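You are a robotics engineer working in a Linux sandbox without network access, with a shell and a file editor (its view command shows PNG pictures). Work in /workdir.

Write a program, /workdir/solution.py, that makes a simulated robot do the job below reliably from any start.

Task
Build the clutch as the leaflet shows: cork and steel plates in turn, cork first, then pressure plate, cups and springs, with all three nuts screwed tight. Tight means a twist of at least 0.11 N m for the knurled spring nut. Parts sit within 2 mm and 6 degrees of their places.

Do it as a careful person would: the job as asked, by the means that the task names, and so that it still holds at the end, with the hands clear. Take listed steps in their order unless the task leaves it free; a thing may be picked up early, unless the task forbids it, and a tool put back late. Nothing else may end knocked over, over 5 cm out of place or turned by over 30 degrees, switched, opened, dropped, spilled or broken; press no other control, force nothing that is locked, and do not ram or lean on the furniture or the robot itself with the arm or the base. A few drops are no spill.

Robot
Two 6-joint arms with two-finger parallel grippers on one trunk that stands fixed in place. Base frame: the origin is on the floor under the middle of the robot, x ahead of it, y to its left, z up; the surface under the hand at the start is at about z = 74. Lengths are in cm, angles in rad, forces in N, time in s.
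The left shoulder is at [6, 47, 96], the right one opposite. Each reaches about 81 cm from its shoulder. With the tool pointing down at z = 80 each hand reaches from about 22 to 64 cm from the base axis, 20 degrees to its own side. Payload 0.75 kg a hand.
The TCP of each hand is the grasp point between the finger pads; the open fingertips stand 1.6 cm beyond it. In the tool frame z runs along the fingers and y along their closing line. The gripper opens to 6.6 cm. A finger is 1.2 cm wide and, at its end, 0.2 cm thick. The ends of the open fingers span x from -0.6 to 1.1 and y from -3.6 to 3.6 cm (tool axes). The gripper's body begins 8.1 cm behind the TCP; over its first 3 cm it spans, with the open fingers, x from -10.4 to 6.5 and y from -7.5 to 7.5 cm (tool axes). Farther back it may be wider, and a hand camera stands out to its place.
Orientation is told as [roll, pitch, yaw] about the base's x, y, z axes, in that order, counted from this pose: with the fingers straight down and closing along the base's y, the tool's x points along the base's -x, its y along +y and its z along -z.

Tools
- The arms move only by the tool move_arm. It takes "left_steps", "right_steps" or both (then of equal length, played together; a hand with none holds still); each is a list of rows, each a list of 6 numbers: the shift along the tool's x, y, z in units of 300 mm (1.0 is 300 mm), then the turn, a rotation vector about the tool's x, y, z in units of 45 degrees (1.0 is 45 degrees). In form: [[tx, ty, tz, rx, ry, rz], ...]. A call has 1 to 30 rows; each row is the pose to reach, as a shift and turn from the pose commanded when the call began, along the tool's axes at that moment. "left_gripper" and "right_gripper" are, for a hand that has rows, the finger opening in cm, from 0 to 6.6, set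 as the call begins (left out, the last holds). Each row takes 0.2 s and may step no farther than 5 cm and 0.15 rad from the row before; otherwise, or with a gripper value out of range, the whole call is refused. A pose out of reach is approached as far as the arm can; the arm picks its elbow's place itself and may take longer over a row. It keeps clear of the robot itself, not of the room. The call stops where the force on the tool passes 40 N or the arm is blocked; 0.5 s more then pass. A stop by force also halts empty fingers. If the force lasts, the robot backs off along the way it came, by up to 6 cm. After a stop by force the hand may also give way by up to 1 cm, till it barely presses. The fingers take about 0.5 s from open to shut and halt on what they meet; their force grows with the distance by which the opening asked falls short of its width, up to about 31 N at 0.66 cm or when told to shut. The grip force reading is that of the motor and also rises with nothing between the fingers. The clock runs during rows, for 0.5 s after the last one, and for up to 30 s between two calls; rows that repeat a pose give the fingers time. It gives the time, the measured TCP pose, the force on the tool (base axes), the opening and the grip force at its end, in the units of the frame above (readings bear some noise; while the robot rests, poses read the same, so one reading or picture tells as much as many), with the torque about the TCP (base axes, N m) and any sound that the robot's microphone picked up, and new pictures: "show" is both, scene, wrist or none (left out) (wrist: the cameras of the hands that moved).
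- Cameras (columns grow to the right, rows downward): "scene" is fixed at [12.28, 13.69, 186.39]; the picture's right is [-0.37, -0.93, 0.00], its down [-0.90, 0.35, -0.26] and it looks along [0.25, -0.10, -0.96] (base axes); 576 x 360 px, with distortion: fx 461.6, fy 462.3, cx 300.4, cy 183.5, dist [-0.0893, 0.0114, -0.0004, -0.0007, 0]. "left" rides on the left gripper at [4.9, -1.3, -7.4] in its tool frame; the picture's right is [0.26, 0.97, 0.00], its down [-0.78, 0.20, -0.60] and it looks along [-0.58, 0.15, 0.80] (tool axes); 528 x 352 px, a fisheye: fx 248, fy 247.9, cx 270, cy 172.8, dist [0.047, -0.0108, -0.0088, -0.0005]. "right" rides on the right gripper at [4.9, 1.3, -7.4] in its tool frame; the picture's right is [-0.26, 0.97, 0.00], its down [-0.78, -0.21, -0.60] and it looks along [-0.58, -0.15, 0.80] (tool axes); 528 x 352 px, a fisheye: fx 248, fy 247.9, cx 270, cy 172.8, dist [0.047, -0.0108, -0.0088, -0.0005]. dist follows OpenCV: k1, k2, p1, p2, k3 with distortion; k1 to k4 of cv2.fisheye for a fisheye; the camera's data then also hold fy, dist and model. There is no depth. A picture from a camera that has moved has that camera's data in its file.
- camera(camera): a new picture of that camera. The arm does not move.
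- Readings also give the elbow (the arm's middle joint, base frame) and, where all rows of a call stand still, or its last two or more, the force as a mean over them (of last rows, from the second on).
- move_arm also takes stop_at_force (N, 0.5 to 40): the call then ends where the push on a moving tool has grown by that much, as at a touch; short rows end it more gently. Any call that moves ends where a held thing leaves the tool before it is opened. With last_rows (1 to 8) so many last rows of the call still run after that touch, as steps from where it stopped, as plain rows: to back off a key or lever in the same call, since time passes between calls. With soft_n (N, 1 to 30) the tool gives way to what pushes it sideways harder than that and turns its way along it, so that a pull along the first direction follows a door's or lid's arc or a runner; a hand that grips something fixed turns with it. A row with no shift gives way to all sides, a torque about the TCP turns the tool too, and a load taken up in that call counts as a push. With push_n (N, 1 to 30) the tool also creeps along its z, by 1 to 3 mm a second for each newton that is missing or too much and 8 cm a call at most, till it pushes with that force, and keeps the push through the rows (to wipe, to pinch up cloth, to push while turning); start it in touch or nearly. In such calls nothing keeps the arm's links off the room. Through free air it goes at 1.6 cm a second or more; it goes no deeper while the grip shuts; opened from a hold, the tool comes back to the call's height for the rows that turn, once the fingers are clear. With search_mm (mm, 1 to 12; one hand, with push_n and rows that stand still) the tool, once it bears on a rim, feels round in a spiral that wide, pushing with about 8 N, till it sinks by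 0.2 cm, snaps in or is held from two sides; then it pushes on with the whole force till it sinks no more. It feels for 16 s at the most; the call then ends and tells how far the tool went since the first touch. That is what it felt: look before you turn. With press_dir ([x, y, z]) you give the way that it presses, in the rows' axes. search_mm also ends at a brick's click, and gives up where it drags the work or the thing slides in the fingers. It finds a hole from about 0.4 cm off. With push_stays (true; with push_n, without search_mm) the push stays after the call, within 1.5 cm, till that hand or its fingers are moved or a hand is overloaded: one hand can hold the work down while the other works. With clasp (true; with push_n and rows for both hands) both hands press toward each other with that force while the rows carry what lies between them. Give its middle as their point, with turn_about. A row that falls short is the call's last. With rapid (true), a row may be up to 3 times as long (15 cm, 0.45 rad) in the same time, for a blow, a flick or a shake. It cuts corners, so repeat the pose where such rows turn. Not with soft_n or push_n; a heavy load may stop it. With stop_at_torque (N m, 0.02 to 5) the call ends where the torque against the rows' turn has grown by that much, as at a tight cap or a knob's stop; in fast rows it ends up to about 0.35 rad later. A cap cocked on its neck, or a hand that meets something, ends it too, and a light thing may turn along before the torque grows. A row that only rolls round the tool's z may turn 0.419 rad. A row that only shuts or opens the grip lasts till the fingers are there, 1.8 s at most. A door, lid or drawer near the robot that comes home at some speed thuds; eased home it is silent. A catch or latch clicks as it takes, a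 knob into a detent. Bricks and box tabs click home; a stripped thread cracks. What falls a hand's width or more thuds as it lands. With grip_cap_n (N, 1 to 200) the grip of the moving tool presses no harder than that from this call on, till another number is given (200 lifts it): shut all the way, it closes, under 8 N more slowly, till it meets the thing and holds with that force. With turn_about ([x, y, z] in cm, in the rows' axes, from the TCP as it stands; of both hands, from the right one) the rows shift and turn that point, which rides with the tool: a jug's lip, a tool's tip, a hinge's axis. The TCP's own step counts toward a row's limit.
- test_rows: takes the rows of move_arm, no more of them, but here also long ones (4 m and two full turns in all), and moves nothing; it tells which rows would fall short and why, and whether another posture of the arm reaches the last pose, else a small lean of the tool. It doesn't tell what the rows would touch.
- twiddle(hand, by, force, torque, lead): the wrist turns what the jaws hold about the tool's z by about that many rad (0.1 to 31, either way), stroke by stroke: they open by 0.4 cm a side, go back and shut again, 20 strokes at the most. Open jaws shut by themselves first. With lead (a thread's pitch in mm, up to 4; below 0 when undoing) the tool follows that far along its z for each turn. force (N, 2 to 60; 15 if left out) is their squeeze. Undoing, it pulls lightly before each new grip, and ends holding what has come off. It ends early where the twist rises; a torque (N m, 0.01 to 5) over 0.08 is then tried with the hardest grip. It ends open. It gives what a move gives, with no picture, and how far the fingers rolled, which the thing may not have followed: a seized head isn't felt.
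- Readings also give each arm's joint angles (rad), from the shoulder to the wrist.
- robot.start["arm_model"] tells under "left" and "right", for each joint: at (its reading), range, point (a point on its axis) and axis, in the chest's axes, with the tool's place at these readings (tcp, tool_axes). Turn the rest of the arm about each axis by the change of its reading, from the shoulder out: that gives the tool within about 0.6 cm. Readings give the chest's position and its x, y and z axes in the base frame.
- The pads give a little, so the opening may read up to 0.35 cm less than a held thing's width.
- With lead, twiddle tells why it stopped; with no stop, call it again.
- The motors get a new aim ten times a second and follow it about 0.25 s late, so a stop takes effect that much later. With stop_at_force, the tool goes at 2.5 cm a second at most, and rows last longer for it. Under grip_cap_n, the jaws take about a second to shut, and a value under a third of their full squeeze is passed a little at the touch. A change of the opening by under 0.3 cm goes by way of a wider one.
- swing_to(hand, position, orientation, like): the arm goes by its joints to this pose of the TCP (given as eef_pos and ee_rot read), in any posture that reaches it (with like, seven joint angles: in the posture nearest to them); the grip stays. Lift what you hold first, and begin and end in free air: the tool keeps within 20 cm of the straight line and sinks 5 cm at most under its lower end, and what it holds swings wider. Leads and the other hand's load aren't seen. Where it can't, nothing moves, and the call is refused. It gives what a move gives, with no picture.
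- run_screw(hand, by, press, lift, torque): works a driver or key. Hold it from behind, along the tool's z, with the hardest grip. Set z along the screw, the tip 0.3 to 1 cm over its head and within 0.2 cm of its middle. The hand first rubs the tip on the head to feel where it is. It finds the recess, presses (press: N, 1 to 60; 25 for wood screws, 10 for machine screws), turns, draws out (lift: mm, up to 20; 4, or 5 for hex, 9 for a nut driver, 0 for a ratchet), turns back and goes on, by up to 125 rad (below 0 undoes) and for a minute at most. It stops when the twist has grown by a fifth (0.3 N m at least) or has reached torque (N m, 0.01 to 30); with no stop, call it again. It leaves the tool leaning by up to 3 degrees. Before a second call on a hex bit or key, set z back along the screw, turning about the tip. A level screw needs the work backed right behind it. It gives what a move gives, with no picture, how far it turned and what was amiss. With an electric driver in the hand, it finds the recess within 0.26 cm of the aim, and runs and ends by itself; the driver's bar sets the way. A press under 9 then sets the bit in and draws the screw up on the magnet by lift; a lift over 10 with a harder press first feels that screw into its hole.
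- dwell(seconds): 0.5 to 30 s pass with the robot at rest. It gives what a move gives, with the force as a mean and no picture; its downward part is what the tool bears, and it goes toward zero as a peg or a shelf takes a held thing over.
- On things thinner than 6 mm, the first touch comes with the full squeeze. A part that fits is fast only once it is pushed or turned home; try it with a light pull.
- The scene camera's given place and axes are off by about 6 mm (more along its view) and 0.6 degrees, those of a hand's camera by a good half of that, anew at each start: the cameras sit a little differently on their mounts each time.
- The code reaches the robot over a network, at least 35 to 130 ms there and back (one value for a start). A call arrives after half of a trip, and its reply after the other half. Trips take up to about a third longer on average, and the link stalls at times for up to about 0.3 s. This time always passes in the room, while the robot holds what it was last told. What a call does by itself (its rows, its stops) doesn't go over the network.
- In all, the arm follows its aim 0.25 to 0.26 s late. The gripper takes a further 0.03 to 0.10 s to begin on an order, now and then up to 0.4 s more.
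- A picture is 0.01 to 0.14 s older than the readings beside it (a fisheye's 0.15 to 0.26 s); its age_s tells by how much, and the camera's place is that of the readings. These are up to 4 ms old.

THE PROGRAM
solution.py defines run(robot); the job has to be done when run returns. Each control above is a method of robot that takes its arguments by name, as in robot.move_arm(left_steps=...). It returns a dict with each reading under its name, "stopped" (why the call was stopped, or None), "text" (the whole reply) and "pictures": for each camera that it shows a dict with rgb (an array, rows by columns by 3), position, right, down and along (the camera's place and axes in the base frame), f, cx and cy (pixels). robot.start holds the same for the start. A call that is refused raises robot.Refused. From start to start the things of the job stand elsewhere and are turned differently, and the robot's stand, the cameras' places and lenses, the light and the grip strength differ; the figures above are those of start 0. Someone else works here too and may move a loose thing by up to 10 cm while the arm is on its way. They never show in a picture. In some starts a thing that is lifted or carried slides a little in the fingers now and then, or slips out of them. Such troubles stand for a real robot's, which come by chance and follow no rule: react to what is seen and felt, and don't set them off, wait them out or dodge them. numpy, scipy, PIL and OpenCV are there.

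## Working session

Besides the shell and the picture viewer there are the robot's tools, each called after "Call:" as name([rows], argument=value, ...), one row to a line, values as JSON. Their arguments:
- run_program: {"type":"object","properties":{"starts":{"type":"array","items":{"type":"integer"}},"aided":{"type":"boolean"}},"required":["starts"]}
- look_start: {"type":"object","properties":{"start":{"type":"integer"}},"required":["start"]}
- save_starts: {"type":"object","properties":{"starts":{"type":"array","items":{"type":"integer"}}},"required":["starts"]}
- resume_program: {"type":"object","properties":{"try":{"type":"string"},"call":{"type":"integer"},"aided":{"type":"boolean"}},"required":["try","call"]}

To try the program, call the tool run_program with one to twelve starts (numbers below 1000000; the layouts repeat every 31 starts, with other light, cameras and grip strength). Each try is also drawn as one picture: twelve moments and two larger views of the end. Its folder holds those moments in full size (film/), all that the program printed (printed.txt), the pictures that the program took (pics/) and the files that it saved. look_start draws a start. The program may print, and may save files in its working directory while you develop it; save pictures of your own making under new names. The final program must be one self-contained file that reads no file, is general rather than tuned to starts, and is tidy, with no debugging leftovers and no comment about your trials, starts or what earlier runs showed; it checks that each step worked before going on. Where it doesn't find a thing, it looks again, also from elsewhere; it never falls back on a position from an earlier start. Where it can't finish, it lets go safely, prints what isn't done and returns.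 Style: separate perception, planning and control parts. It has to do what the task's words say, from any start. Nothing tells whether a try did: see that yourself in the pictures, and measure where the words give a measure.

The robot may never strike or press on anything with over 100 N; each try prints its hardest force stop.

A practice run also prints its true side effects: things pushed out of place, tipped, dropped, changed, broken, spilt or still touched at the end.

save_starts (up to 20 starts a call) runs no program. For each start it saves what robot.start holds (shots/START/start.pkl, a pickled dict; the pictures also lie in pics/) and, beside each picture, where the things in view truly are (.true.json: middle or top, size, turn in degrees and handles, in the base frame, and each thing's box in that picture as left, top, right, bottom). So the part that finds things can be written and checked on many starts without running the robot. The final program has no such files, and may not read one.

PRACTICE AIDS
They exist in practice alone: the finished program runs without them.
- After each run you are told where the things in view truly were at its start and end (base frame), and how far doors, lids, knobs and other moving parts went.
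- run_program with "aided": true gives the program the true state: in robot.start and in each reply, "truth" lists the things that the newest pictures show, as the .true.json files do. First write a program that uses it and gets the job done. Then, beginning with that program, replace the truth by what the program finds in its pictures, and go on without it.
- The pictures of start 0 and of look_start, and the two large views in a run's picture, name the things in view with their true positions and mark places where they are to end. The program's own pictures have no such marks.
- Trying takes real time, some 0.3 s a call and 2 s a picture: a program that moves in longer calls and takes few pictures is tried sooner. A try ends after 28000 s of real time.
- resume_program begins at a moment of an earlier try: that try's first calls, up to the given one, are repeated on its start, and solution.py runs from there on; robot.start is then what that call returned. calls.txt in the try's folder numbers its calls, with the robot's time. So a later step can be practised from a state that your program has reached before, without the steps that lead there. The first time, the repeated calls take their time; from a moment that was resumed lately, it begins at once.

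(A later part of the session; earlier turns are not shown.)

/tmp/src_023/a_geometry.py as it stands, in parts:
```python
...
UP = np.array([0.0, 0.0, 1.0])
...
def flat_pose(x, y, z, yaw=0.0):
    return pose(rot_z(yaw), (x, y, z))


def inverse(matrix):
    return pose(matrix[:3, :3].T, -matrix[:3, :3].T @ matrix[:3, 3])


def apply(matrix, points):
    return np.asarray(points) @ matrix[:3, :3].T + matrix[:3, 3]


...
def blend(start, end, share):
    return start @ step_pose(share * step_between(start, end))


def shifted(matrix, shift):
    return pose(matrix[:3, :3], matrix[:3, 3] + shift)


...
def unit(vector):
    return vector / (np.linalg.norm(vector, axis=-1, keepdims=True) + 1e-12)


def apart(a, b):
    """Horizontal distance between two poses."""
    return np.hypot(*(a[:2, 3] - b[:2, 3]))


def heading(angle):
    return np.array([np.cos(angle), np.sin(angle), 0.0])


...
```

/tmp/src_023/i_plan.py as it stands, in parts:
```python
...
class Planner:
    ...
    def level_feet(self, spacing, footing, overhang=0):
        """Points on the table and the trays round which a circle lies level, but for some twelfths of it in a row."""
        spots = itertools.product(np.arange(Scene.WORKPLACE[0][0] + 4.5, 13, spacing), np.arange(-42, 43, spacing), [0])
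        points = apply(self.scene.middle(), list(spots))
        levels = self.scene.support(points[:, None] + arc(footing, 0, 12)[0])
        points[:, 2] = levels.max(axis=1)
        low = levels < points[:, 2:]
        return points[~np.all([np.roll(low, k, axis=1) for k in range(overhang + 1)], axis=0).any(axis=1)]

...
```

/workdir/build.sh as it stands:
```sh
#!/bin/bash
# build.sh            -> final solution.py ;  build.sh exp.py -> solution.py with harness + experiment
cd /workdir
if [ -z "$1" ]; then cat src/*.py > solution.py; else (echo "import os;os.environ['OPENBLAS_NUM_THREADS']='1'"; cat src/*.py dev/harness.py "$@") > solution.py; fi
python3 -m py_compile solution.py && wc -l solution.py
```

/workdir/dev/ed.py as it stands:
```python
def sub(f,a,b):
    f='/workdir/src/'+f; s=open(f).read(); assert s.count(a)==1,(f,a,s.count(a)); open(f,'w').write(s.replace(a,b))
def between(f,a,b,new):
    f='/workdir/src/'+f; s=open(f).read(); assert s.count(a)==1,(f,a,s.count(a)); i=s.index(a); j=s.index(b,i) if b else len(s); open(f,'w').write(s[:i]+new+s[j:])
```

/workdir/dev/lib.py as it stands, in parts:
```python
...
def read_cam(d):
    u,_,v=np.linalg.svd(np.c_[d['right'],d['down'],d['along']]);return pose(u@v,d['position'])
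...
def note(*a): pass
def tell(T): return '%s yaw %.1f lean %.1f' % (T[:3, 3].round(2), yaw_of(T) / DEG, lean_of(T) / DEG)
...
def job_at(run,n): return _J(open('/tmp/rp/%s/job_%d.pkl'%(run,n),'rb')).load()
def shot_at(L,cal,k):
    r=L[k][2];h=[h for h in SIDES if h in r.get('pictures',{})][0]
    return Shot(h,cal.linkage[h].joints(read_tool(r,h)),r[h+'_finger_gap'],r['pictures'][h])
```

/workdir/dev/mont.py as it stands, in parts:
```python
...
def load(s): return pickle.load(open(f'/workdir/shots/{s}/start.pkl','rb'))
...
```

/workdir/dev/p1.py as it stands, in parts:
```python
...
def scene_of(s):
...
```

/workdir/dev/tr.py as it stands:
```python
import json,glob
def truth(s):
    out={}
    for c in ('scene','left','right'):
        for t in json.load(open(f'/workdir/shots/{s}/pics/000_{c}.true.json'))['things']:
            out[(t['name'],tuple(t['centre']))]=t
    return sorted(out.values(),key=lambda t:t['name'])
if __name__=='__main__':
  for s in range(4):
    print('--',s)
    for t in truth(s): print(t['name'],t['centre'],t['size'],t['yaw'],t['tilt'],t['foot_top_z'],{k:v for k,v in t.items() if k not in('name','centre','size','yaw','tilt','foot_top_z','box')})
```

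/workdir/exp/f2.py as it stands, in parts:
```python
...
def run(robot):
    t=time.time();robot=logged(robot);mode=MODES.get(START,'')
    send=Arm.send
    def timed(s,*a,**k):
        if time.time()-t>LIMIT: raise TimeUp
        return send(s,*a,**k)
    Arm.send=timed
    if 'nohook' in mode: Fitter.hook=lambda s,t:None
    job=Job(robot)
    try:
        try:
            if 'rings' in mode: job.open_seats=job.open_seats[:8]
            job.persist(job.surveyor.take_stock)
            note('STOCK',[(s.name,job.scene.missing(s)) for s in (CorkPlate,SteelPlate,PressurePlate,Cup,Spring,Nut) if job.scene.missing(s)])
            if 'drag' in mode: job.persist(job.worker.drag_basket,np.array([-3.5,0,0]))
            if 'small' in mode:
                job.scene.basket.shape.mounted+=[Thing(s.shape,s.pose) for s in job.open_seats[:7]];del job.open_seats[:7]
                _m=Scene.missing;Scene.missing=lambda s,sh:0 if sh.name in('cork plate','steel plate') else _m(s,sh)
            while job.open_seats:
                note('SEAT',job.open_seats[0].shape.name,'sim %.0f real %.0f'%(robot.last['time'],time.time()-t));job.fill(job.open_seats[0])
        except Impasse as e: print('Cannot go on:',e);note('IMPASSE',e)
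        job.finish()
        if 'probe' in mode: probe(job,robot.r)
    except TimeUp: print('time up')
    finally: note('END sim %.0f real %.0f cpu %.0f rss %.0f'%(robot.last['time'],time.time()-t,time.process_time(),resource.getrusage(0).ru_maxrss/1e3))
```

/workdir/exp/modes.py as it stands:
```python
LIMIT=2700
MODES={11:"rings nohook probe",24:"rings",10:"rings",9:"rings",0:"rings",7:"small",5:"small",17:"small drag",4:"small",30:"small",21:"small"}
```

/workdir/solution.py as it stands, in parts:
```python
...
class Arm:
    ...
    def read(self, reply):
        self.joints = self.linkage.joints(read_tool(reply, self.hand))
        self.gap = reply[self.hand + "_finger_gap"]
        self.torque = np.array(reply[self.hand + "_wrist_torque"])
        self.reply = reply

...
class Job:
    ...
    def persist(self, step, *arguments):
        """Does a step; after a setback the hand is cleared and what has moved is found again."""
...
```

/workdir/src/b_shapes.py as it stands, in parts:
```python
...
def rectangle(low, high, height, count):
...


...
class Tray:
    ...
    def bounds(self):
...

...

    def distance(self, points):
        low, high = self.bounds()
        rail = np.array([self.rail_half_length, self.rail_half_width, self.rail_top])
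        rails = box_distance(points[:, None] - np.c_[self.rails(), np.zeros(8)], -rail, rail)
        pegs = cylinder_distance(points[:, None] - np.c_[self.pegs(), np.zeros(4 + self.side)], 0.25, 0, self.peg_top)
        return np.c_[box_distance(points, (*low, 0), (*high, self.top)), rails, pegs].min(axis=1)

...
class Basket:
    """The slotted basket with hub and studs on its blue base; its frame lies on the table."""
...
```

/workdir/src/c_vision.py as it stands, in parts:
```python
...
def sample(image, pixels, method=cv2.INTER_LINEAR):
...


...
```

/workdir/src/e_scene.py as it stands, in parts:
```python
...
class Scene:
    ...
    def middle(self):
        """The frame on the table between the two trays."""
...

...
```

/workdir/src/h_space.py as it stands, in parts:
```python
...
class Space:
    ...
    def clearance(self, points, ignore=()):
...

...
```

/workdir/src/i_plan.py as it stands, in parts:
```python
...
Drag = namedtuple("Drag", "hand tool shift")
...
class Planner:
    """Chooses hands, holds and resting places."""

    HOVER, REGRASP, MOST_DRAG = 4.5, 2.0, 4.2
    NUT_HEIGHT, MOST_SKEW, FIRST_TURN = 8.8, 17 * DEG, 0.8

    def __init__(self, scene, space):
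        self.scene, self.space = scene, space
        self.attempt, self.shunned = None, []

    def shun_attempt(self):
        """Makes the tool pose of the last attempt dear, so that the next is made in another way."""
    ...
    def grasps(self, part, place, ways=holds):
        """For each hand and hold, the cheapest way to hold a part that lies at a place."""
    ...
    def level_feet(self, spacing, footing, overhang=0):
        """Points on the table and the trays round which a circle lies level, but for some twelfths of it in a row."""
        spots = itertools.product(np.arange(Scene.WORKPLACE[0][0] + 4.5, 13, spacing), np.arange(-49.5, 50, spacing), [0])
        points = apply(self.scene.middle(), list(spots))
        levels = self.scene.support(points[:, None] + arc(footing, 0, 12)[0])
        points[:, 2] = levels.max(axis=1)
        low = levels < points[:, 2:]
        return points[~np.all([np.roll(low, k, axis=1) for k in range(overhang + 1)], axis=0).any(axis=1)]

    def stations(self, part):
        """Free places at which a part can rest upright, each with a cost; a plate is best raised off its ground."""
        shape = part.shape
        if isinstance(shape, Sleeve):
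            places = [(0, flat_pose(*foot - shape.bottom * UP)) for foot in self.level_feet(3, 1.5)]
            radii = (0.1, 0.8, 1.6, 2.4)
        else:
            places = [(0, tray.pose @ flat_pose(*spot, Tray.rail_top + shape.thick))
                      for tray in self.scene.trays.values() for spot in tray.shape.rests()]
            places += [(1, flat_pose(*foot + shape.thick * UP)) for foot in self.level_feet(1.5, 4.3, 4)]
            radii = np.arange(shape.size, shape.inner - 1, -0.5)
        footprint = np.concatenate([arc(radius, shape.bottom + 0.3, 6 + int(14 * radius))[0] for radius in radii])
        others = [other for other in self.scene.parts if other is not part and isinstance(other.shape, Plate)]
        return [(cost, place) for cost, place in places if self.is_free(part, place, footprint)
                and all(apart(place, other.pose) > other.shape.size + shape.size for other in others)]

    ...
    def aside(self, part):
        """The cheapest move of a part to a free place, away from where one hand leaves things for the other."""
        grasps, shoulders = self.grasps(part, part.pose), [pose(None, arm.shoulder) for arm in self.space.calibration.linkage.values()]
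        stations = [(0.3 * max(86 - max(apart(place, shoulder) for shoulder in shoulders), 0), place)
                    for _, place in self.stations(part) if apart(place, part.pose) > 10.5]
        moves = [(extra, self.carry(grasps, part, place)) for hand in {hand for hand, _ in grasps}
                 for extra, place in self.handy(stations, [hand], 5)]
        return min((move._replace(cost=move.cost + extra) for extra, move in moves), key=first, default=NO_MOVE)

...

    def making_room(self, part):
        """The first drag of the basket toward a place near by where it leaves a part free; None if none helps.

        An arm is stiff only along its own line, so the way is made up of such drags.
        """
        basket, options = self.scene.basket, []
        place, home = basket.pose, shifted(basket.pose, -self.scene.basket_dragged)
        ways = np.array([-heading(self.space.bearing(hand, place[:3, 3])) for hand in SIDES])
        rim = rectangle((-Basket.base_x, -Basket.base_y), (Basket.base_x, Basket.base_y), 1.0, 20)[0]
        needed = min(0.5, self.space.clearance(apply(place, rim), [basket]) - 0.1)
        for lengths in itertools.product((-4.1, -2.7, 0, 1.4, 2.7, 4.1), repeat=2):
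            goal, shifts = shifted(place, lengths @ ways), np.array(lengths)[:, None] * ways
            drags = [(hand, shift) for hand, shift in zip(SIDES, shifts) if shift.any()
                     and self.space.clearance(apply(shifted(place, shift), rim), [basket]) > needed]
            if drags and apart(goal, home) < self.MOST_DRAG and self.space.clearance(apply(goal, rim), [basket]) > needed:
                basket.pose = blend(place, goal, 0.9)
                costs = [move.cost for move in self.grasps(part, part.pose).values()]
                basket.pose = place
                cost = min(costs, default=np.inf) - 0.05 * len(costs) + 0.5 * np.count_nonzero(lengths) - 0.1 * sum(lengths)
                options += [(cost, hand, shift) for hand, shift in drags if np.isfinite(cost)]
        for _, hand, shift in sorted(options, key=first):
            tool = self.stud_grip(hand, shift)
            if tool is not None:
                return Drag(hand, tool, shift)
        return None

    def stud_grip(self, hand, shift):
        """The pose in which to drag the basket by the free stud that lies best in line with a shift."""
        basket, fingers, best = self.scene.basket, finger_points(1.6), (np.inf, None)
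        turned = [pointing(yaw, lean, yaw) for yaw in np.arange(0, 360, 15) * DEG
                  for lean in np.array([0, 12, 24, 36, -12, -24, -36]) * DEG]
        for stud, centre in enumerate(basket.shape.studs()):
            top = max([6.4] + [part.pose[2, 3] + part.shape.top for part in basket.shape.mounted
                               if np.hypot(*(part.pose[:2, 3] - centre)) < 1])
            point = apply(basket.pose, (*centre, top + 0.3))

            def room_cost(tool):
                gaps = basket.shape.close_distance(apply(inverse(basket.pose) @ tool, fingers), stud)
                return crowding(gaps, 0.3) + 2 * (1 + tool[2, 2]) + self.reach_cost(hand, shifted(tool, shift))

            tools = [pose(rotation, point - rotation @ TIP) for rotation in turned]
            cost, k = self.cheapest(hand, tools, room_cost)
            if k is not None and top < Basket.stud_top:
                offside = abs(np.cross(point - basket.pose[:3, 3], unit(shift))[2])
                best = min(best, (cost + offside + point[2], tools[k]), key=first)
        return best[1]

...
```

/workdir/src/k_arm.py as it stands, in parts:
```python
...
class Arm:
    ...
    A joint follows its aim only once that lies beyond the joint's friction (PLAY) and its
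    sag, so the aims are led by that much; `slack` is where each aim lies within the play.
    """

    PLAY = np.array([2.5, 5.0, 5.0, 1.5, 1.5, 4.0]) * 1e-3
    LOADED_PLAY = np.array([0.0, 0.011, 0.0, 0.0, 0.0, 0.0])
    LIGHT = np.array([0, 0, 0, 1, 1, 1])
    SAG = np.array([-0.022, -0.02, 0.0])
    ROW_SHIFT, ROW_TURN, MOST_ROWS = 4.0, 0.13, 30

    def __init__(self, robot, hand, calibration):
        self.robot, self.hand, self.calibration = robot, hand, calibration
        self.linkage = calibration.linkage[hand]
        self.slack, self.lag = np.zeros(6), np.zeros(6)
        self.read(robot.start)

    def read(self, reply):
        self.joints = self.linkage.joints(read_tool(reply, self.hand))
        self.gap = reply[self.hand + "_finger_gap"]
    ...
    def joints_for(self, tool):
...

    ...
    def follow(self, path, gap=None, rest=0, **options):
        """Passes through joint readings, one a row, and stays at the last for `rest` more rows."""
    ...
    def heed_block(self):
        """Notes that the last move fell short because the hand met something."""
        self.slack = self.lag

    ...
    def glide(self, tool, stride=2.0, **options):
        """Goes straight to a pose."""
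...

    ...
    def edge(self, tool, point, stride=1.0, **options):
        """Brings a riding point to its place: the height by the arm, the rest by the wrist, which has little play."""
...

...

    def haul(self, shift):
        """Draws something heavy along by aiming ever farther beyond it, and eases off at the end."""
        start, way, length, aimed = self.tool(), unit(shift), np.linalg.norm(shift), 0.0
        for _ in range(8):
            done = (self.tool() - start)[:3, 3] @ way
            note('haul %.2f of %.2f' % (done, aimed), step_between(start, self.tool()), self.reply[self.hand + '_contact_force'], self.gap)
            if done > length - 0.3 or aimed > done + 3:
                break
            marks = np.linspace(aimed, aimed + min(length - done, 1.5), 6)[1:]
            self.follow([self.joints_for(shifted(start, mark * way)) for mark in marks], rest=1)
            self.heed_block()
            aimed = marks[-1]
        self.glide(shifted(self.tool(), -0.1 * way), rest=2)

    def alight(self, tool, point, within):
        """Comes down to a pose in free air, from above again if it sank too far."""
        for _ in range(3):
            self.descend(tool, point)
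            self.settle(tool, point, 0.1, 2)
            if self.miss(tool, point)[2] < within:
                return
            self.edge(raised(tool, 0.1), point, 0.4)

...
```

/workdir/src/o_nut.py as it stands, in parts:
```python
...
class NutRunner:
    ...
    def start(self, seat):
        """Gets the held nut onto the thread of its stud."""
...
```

```bash
cd /workdir/dev; pkill -f p1.py; cat > k4.py <<'EOF'
from p1 import *
for s in range(31):
    sc=scene_of(s);S=pickle.load(open('/workdir/shots/%d/start.pkl'%s,'rb'));d=S['pictures']['scene'];C=read_cam(d)
    g=np.stack(np.meshgrid(np.arange(-14,14,.5),np.arange(-45,-14.5,.5),[1.0],indexing='ij'),-1)[:,:,0];P=apply(inverse(C)@sc.trays['right'].pose,g)
    u=cv2.projectPoints(P.reshape(-1,3),np.zeros(3),np.zeros(3),np.array([[d['f'],0,d['cx']],[0,d.get('fy',d['f']),d['cy']],[0,0,1]]),np.array(d.get('dist',[0]*5),float))[0].reshape(*P.shape[:2],2)
    c=sample(d['rgb'].astype(np.float32),u);blue=(c[...,2]>1.35*c[...,0]+8)
    print(s,'shirt at',g[blue][:,1].max()+13.45 if blue.sum()>5 else None,'seen %.2f'%(c.sum(-1)>0).mean(),'tray',tell(inverse(sc.middle())@sc.trays['right'].pose),tell(sc.middle()))
EOF
python3 k4.py
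```

```text
0 shirt at -20.05 seen 1.00 tray [  0.17 -30.92   0.  ] yaw 0.4 lean 0.0 [43.8   9.64 74.  ] yaw -1.7 lean 0.0
1 shirt at None seen 0.15 tray [  2.21 -33.37   0.  ] yaw -4.5 lean 0.0 [49.25 11.16 74.  ] yaw -2.5 lean 0.0
2 shirt at -18.55 seen 0.81 tray [ -0.84 -33.09   0.  ] yaw -0.7 lean 0.0 [46.44  9.36 74.  ] yaw 2.8 lean 0.0
3 shirt at None seen 0.18 tray [ -1.47 -31.35   0.  ] yaw -0.4 lean 0.0 [49.39  2.76 74.  ] yaw -0.3 lean 0.0
4 shirt at None seen 0.19 tray [ -2.76 -34.21   0.  ] yaw -3.3 lean 0.0 [45.4 24.4 74. ] yaw 2.9 lean 0.0
5 shirt at -18.55 seen 1.00 tray [ -0.86 -30.34   0.  ] yaw 1.0 lean 0.0 [44.22  9.26 74.  ] yaw -0.3 lean 0.0
6 shirt at None seen 0.56 tray [  0.91 -32.87   0.  ] yaw 4.6 lean 0.0 [43.62 20.46 74.  ] yaw -3.5 lean 0.0
7 shirt at -19.55 seen 1.00 tray [ -0.2  -30.82   0.  ] yaw 0.6 lean 0.0 [58.51 13.78 74.  ] yaw 0.4 lean 0.0
8 shirt at -14.05 seen 0.29 tray [ -1.66 -33.45   0.  ] yaw 3.3 lean 0.0 [49.03  2.24 74.  ] yaw 1.9 lean 0.0
9 shirt at None seen 0.47 tray [ -2.86 -32.54   0.  ] yaw -1.0 lean 0.0 [48.34 23.69 74.  ] yaw 1.6 lean 0.0
10 shirt at -20.05 seen 1.00 tray [  1.11 -32.86   0.  ] yaw 0.1 lean 0.0 [43.22 -8.23 74.  ] yaw -3.0 lean 0.0
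11 shirt at -14.05 seen 1.00 tray [ -1.37 -31.96   0.  ] yaw 0.6 lean 0.0 [44.22 16.92 74.  ] yaw 0.9 lean 0.0
12 shirt at -15.55 seen 0.91 tray [  1.27 -32.24   0.  ] yaw -1.1 lean 0.0 [44.05 17.34 74.  ] yaw -1.3 lean 0.0
13 shirt at None seen 0.23 tray [ -1.07 -32.29   0.  ] yaw -2.6 lean 0.0 [43.32 11.02 74.  ] yaw 3.9 lean 0.0
14 shirt at None seen 0.28 tray [  1.16 -33.18   0.  ] yaw 0.2 lean 0.0 [52.89 16.3  74.  ] yaw -1.5 lean 0.0
15 shirt at -16.05 seen 1.00 tray [  0.55 -31.44   0.  ] yaw -1.5 lean 0.0 [42.34  3.17 74.  ] yaw -3.1 lean 0.0
16 shirt at -19.55 seen 1.00 tray [ -3.4  -31.39   0.  ] yaw 4.2 lean 0.0 [47.92 13.03 74.  ] yaw 5.1 lean 0.0
17 shirt at -18.55 seen 0.42 tray [ -0.75 -31.23   0.  ] yaw 1.7 lean 0.0 [53.59 -1.64 74.  ] yaw 1.6 lean 0.0
18 shirt at None seen 0.25 tray [ -1.39 -32.46   0.  ] yaw -3.6 lean 0.0 [48.22 23.82 74.  ] yaw -0.9 lean 0.0
19 shirt at -15.55 seen 0.98 tray [ -3.12 -33.81   0.  ] yaw 2.4 lean 0.0 [44.5  -0.25 74.  ] yaw 5.5 lean 0.0
20 shirt at None seen 0.31 tray [ -1.   -30.74   0.  ] yaw -2.9 lean 0.0 [49.47  2.95 74.  ] yaw 1.0 lean 0.0
21 shirt at -17.05 seen 0.99 tray [ -1.22 -33.31   0.  ] yaw -1.4 lean 0.0 [53.12 28.8  74.  ] yaw 2.0 lean 0.0
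22 shirt at None seen 0.23 tray [ -0.29 -31.12   0.  ] yaw 3.9 lean 0.0 [46.52 14.52 74.  ] yaw -5.0 lean 0.0
23 shirt at -24.55 seen 1.00 tray [  0.18 -31.8    0.  ] yaw 2.8 lean 0.0 [50.96 14.73 74.  ] yaw 0.8 lean 0.0
24 shirt at -20.55 seen 1.00 tray [  1.31 -30.62   0.  ] yaw 5.7 lean 0.0 [42.78 20.81 74.  ] yaw -1.7 lean 0.0
25 shirt at -16.05 seen 0.87 tray [  1.83 -32.96   0.  ] yaw 2.0 lean 0.0 [46.79 23.28 74.  ] yaw -0.3 lean 0.0
26 shirt at None seen 0.37 tray [  1.76 -30.12   0.  ] yaw 0.7 lean 0.0 [43.24 19.32 74.  ] yaw -0.2 lean 0.0
27 shirt at -19.05 seen 1.00 tray [ -3.42 -30.97   0.  ] yaw -0.4 lean 0.0 [49.35  4.89 74.  ] yaw 5.9 lean 0.0
28 shirt at -19.55 seen 1.00 tray [ -0.02 -30.7    0.  ] yaw -0.3 lean 0.0 [43.8  19.46 74.  ] yaw 3.4 lean 0.0
29 shirt at -17.05 seen 1.00 tray [ -1.06 -31.61   0.  ] yaw 1.0 lean 0.0 [48.83  2.98 74.  ] yaw 2.5 lean 0.0
30 shirt at -19.05 seen 0.95 tray [  2.61 -34.19   0.  ] yaw 3.3 lean 0.0 [48.74 14.02 74.  ] yaw -5.0 lean 0.0
```

```bash
cd /workdir/dev; cat > /tmp/e5.py <<'EOF'
from ed import *
sub('i_plan.py','np.arange(-49.5, 50, spacing), [0])','np.arange(-42, 43, spacing), [0])')
sub('b_shapes.py','''    def distance(self, points):
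        low, high = self.bounds()
        rail =''','''    def sidings(self):
        """Where a plate can lie on the table just beyond the board's outer edge."""
        return [(x, self.side * (self.outer + 6.6)) for x in (-7, -1, 5)]

    def distance(self, points):
        low, high = self.bounds()
        rail =''')
sub('i_plan.py','''            places += [(1, flat_pose(*foot + shape.thick * UP))''','''            places += [(1, tray.pose @ flat_pose(*spot, shape.thick))
                       for tray in self.scene.trays.values() for spot in tray.shape.sidings()]
            places += [(1, flat_pose(*foot + shape.thick * UP))''')
sub('i_plan.py','for _, place in self.stations(part) if apart(place, part.pose) > 10.5]','for _, place in self.stations(part) if apart(place, part.pose) > part.shape.size + 4.8]')
EOF
PYTHONPATH=. python3 /tmp/e5.py; (python3 p1.py 7 14 16 0 2 4 6 8 10 12 18 20 22 24 26 28 > /tmp/pa.txt 2>&1 & python3 p1.py 21 23 1 3 9 11 13 15 17 19 25 27 29 > /tmp/pb.txt 2>&1; wait) & sleep 570; cat /tmp/pa.txt /tmp/pb.txt | cut -c1-400
```

```text
7 [51.66 14.51] cpu 113 co l0:0.4 | st A(0.2 [ 64. -37.  74.])r8:4.4>l22:2.3 | co l0:0.4 | st r8:4.4>l22:2.3 | co l0:0.5 | st r15:4.7>l22:2.3 | co l8:1.1 | pr r15:4.0>l30:1.9 | cu l0:0.0 | cu l-42:1.9 | cu D[-1.1  0.8]l0NONE[66.  9. 75.] | sp l0:0.1 | sp l30:0.9 | sp r48:3.1>l12:0.3 | nu ~l-62:6.9 [l 0/0 2.6] | nu  [l 0/0 2.6] | nu  [l 0/0 2.6]
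14 [58.6 13.5] cpu 69 co l0:0.6 | st A(0.3 [ 58. -37.  74.])l30:3.5 | co l0:0.6 | st r8:3.5>l8:1.4 | co l0:0.7 | st r8:3.6>l8:1.4 | co l0:0.8 | pr r15:3.5>l15:1.4 | cu l22:0.5 | cu l12:0.3 | cu l-22:0.7 | sp l22:0.5 | sp l12:0.3 | sp l36:1.1 | nu r0:2.7>l22:0.7 [l 15/20 2.6] | nu  [l 6/8 2.6] | nu  [l 10/14 2.6]
16 [48.18 16.41] cpu 111 co l0:0.4 | st r0:3.1>l0:0.9 | co l0:0.4 | st r0:3.2>l0:0.9 | co l0:0.4 | st r0:3.3>l0:0.9 | co l0:0.4 | pr r15:3.4>l15:1.3 | cu l0:0.2 | cu l0:0.0 | cu l0:0.0 | sp l0:0.2 | sp l0:0.0 | sp D[-3.3  2.4]l0l36:1.2 | nu l0:0.0 [l 0/0 2.6] | nu  [l 0/0 2.6] | nu  [l 0/0 2.6]
0 [50.5  8.6] cpu 79 co l0:0.5 | st A(0.0 [ 48. -41.  74.])l30:3.2 | co l0:0.5 | st r0:3.0>l0:1.0 | co l0:0.5 | st r0:3.1>l0:1.0 | co l0:0.5 | pr r42:2.8 | cu l12:0.3 | cu l0:0.0 | cu l12:0.3 | sp l12:0.3 | sp l0:0.0 | sp l12:0.3 | nu ~r54:6.6 [l 4/6 2.6] | nu  [l 0/0 2.6] | nu  [l 3/3 2.6]
2 [42.3  9.1] cpu 33 co l0:0.4 | st A(0.0 [ 41. -44.  74.])r30:2.8 | co l0:0.4 | st r30:2.9 | co l0:0.7 | st r30:3.1 | co l0:0.7 | pr r30:2.6 | cu l0:0.0 | cu l0:0.0 | cu l12:0.4 | sp l0:0.0 | sp l0:0.0 | sp l12:0.3 | nu l12:0.5 [l 0/0 2.6] | nu  [l 0/0 2.6] | nu  [l 0/0 2.6]
4 [47.  24.1] cpu 72 co l0:0.4 | st A(0.1 [ 49. -30.  74.])l0:1.0 | co l0:0.4 | st r0:2.8>l0:0.7 | co l0:0.4 | st r0:2.8>l0:0.7 | co l0:0.7 | pr r15:2.5>l0:0.4 | cu l0:0.0 | cu l12:0.4 | cu l12:0.5 | sp l0:0.0 | sp l12:0.4 | sp l22:2.0 | nu l0:0.0 [l 0/0 2.6] | nu  [l 0/0 2.6] | nu  [l 0/0 2.6]
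21 [55.  28.9] cpu 78 co l0:0.4 | st A(0.1 [ 58. -25.  74.])l0:1.0 | co l0:0.4 | st r30:3.0>l0:0.7 | co l0:0.5 | st r30:3.0>l0:0.7 | co l0:0.5 | pr r30:2.7>l0:0.4 | cu l0:0.0 | cu l0:0.0 | cu l0:0.0 | sp l0:0.0 | sp l-22:0.9 | sp  | nu l0:0.0 [l 0/0 2.6] | nu ~l0:11.3>~l-62:5.2 [l 0/0 2.6] | nu  [l 0/0 2.6]
23 [52.6 15.2] cpu 69 co l0:0.4 | st A(0.0 [ 46. -38.  74.])l30:2.8 | co l0:0.4 | st r0:3.0>l0:1.0 | co l0:0.4 | st r0:3.1>l0:1.0 | co l0:0.4 | pr r0:3.3>l15:1.3 | cu l0:0.2 | cu l0:0.0 | cu l0:0.1 | sp l12:0.3 | sp l0:0.0 | sp l22:0.6 | nu l36:2.7 [l 0/0 2.6] | nu  [l 0/0 2.6] | nu  [l 0/0 2.6]
1 [51.7 13. ] cpu 106 co l0:0.4 | st A(0.0 [ 53. -43.  74.])r0:4.2>l22:2.2 | co l0:0.4 | st r0:4.2>l22:2.2 | co l0:0.7 | st r0:4.3>l22:2.2 | co l0:0.7 | pr r0:3.5_>l0:0.4 | cu l12:0.3 | cu l0:0.0 | cu l0:0.1 | sp l12:0.3 | sp l0:0.0 | sp l12:0.5 | nu l30:1.0 [l 0/0 2.6] | nu  [l 0/0 2.6] | nu  [l 0/0 2.6]
3 [52.   2.9] cpu 23 co l15:1.3 | st A(0.0 [ 53. -49.  74.])r30:2.7 | co l15:1.3 | st r30:2.8 | co l15:1.5 | st r30:2.9 | co l-15:1.6 | pr r30:2.0 | cu l22:0.6 | cu l12:0.4 | cu l30:1.0 | sp l22:0.6 | sp l12:0.3 | sp l22:0.7 | nu l30:0.8 [l 18/24 1.2] | nu  [l 9/10 2.6] | nu  [l 16/20 2.6]
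9 [51.2 24.5] cpu 66 co l0:0.4 | st A(0.0 [ 52. -29.  74.])l0:0.9 | co l0:0.4 | st r0:2.9>l0:0.9 | co l0:0.4 | st r0:2.9>l0:0.9 | co l0:0.4 | pr r0:3.2>l15:1.1 | cu l0:0.0 | cu l0:0.0 | cu l0:0.0 | sp l0:0.0 | sp l12:0.5 | sp ~l-62:2.7 | nu l0:0.0 [l 0/0 2.6] | nu  [l 0/0 2.6] | nu  [l 0/0 2.6]
11 [46.8 19.3] cpu 89 co l0:0.4 | st A(0.0 [ 49. -35.  74.])l0:1.4 | co l0:0.4 | st r0:2.7>l0:0.7 | co l0:0.6 | st r0:2.7>l0:0.7 | co l0:0.7 | pr r0:2.5>l0:0.5 | cu l0:0.0 | cu l0:0.0 | cu l0:0.1 | sp l0:0.0 | sp l0:0.0 | sp l12:0.4 | nu l0:0.0 [l 0/0 2.6] | nu  [l 0/0 2.6] | nu  [l 0/0 2.6]
13 [42.3  9.2] cpu 62 co l0:0.4 | st A(0.0 [ 50. -41.  74.])r30:2.8 | co l0:0.4 | st r30:2.8 | co l0:0.4 | st r0:3.3>l0:1.0 | co l0:0.4 | pr r30:2.0 | cu l0:0.0 | cu l0:0.2 | cu l12:0.5 | sp l0:0.0 | sp l22:0.7 | sp r22:0.6 | nu r36:1.0 [l 0/0 2.6] | nu  [l 0/0 2.6] | nu  [l 0/0 2.6]
15 [44.4  4. ] cpu 30 co l0:0.4 | st A(0.0 [ 45. -49.  74.])r15:1.8 | co l0:0.4 | st r15:1.9 | co l0:0.4 | st r15:2.3 | co l0:0.7 | pr r30:1.9 | cu l0:0.0 | cu l0:0.2 | cu l12:0.4 | sp l0:0.0 | sp l12:0.3 | sp r22:0.5 | nu l12:0.4 [l 0/0 2.6] | nu  [l 0/0 2.6] | nu  [l 3/3 2.6]
```

```bash
cd /workdir/dev; cat > /tmp/e6.py <<'EOF'
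from ed import *
between('i_plan.py','    def making_room(self, part):','    def stud_grip(self','''    def making_room(self, part):
        """The short drag of the basket after which a part is easiest to take, or None if none helps."""
        basket, options = self.scene.basket, []
        place, home = basket.pose, shifted(basket.pose, -self.scene.basket_dragged)
        rim = rectangle((-Basket.base_x, -Basket.base_y), (Basket.base_x, Basket.base_y), 1.0, 20)[0]
        needed = min(0.5, self.space.clearance(apply(place, rim), [basket]) - 0.1)
        for distance, k in itertools.product((0.65 * self.MOST_DRAG, self.MOST_DRAG), range(24)):
            goal = shifted(home, distance * heading(k * np.pi / 12))
            shift = goal[:3, 3] - place[:3, 3]
            levers = {hand: abs(np.cross(place[:3, 3] - arm.shoulder, unit(shift))[2])
                      for hand, arm in self.space.calibration.linkage.items()}
            if apart(goal, place) > 1 and min(levers.values()) < self.MOST_LEVER and all(
                    self.space.clearance(apply(blend(place, goal, share), rim), [basket]) > needed for share in (0.5, 1)):
                basket.pose = blend(place, goal, 0.9)
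                costs = [move.cost for move in self.grasps(part, part.pose).values()]
                basket.pose = place
                options += [(min(costs) - 0.05 * len(costs) + 0.02 * lever, hand, shift)
                            for hand, lever in levers.items() if costs and lever < self.MOST_LEVER]
        for _, hand, shift in sorted(options, key=first):
            tool = self.stud_grip(hand, shift)
            if tool is not None:
                return Drag(hand, tool, shift)
        return None

''')
sub('i_plan.py','HOVER, REGRASP, MOST_DRAG = 4.5, 2.0, 4.2','HOVER, REGRASP, MOST_DRAG, MOST_LEVER = 4.5, 2.0, 4.1, 34.0')
between('k_arm.py','    def haul(self, shift):','    def alight(self','''    def haul(self, shift):
        """Draws the basket along by aiming ever farther beyond it, most of all with the soft first joint; then eases off."""
        start, way, length, aimed = self.tool(), unit(shift), np.linalg.norm(shift), 0.0
        lead = np.r_[self.HAUL_LEAD * np.cross(start[:3, 3] - self.linkage.shoulder, way)[2], np.zeros(5)]
        for _ in range(8):
            done = (self.tool() - start)[:3, 3] @ way
            note('haul %.2f of %.2f' % (done, aimed), (self.tool() - start)[:3, 3], lead[0], self.reply[self.hand + '_contact_force'], self.gap)
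            if done > length - 0.3 or aimed > done + 3:
                break
            marks = np.linspace(aimed, aimed + min(length - done, 1.5), 7)[1:]
            self.follow([self.joints_for(shifted(start, mark * way)) + min(mark, 1) * lead for mark in marks], rest=1)
            self.heed_block()
            aimed = marks[-1]
        self.glide(shifted(self.tool(), -0.1 * way), rest=2)

''')
sub('k_arm.py','''    ROW_SHIFT, ROW_TURN, MOST_ROWS = 4.0, 0.13, 30
''','''    ROW_SHIFT, ROW_TURN, MOST_ROWS = 4.0, 0.13, 30
    HAUL_LEAD = 0.003
''')
EOF
PYTHONPATH=. python3 /tmp/e6.py; sed -n 150,207p ../src/a_geometry.py; cat /tmp/pa.txt /tmp/pb.txt | tail -n +7 | grep -c NONE; SMALL=1 python3 p1.py 7 16
```

```text
    along = np.maximum(low - points[..., 2], points[..., 2] - high)
    outside = np.hypot(np.maximum(across, 0), np.maximum(along, 0))
    return outside + np.minimum(np.maximum(across, along), 0)


class Linkage:
    """Kinematics of one arm.

    Its joints are heading, shoulder (from upright), elbow (from straight),
    forearm roll, wrist pitch and wrist roll.
    """

    def __init__(self, model, chest):
        points = np.array(model["point"])
        self.shoulder = points[1] + chest
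        self.upper = np.linalg.norm(points[3] - points[1])
        self.fore = np.linalg.norm(points[5] - points[3])
        self.hand = np.linalg.norm(model["tcp"] - points[5])

    def forward(self, q):
        upper = rot_z(q[0]) @ rot_y(q[1])
        fore = upper @ rot_y(q[2])
        hand = fore @ rot_z(q[3]) @ rot_y(q[4]) @ rot_z(q[5])
        reach = self.upper * upper[:, 2] + self.fore * fore[:, 2] + self.hand * hand[:, 2]
        return pose(hand, self.shoulder + reach)

    def axes(self, q):
        """The direction of each joint's axis and a point on it."""
        turns, frame = [], np.eye(3)
        for angle, about in zip(q, (rot_z, rot_y, rot_y, rot_z, rot_y, rot_z)):
            frame = frame @ about(angle)
            turns.append(frame)
        elbow = self.shoulder + self.upper * turns[1][:, 2]
        wrist = elbow + self.fore * turns[2][:, 2]
        return (np.array([frame[:, k] for frame, k in zip(turns, (2, 1, 1, 2, 1, 2))]),
                np.array([self.shoulder, self.shoulder, elbow, wrist, wrist, wrist]))

    def joints(self, tool, least_elbow=0.0):
        """The joints for a pose, or for the nearest one that leaves the elbow so much bent."""
        wrist = tool[:3, 3] - self.hand * tool[:3, 2] - self.shoulder
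        cosine = (wrist @ wrist - self.upper ** 2 - self.fore ** 2) / (2 * self.upper * self.fore)
        elbow = np.arccos(np.clip(cosine, -1, np.cos(least_elbow)))
        shoulder = np.arctan2(np.hypot(wrist[0], wrist[1]), wrist[2]) - np.arctan2(
            self.fore * np.sin(elbow), self.upper + self.fore * np.cos(elbow))
        bearing = np.arctan2(wrist[1], wrist[0])
        hand = (rot_z(bearing) @ rot_y(shoulder + elbow)).T @ tool[:3, :3]
        return np.array([bearing, shoulder, elbow, np.arctan2(hand[1, 2], hand[0, 2]),
                         np.arccos(np.clip(hand[2, 2], -1, 1)),
                         np.arctan2(hand[2, 1], -hand[2, 0])])

    def levers(self, q):
        """How far the hand lies out from the shoulder, the elbow and the wrist, in arm lengths."""
        hand = 0.4 * self.hand * (np.sin(q[1] + q[2]) * np.cos(q[4])
                                  + np.cos(q[1] + q[2]) * np.sin(q[4]) * np.cos(q[3]))
        fore = hand + self.fore * np.sin(q[1] + q[2])
        return np.array([fore + self.upper * np.sin(q[1]), fore, hand]) / (self.upper + self.fore)


0
7 [48.84 14.76] cpu 28 cu l0:0.0 | cu l-42:1.9 | cu D[-4.   1.1]l12l36:1.2 | sp l0:0.1 | sp l30:1.0 | sp r54:2.4 | nu ~l-62:6.9 [l 0/0 2.6] | nu  [l 0/0 2.6] | nu  [l 0/0 2.6]
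16 [47.95 16.05] cpu 32 cu l0:0.2 | cu l0:0.0 | cu l0:0.0 | sp l0:0.2 | sp l0:0.0 | sp D[-3.6  2.1]l0l36:1.2 | nu l0:0.0 [l 0/0 2.6] | nu  [l 0/0 2.6] | nu  [l 0/0 2.6]
```

```bash
cd /workdir; sed -i 's/LIMIT=2700/LIMIT=6000/' exp/modes.py; python3 - <<'EOF'
s=open('/workdir/exp/f2.py').read()
s=s.replace("            if 'drag' in mode: job.persist(job.worker.drag_basket,np.array([-3.5,0,0]))\n","")
open('/workdir/exp/f2.py','w').write(s)
EOF
./build.sh exp/f2.py; python3 -m pyflakes solution.py 2>/dev/null | head
```

```text
2993 solution.py
```

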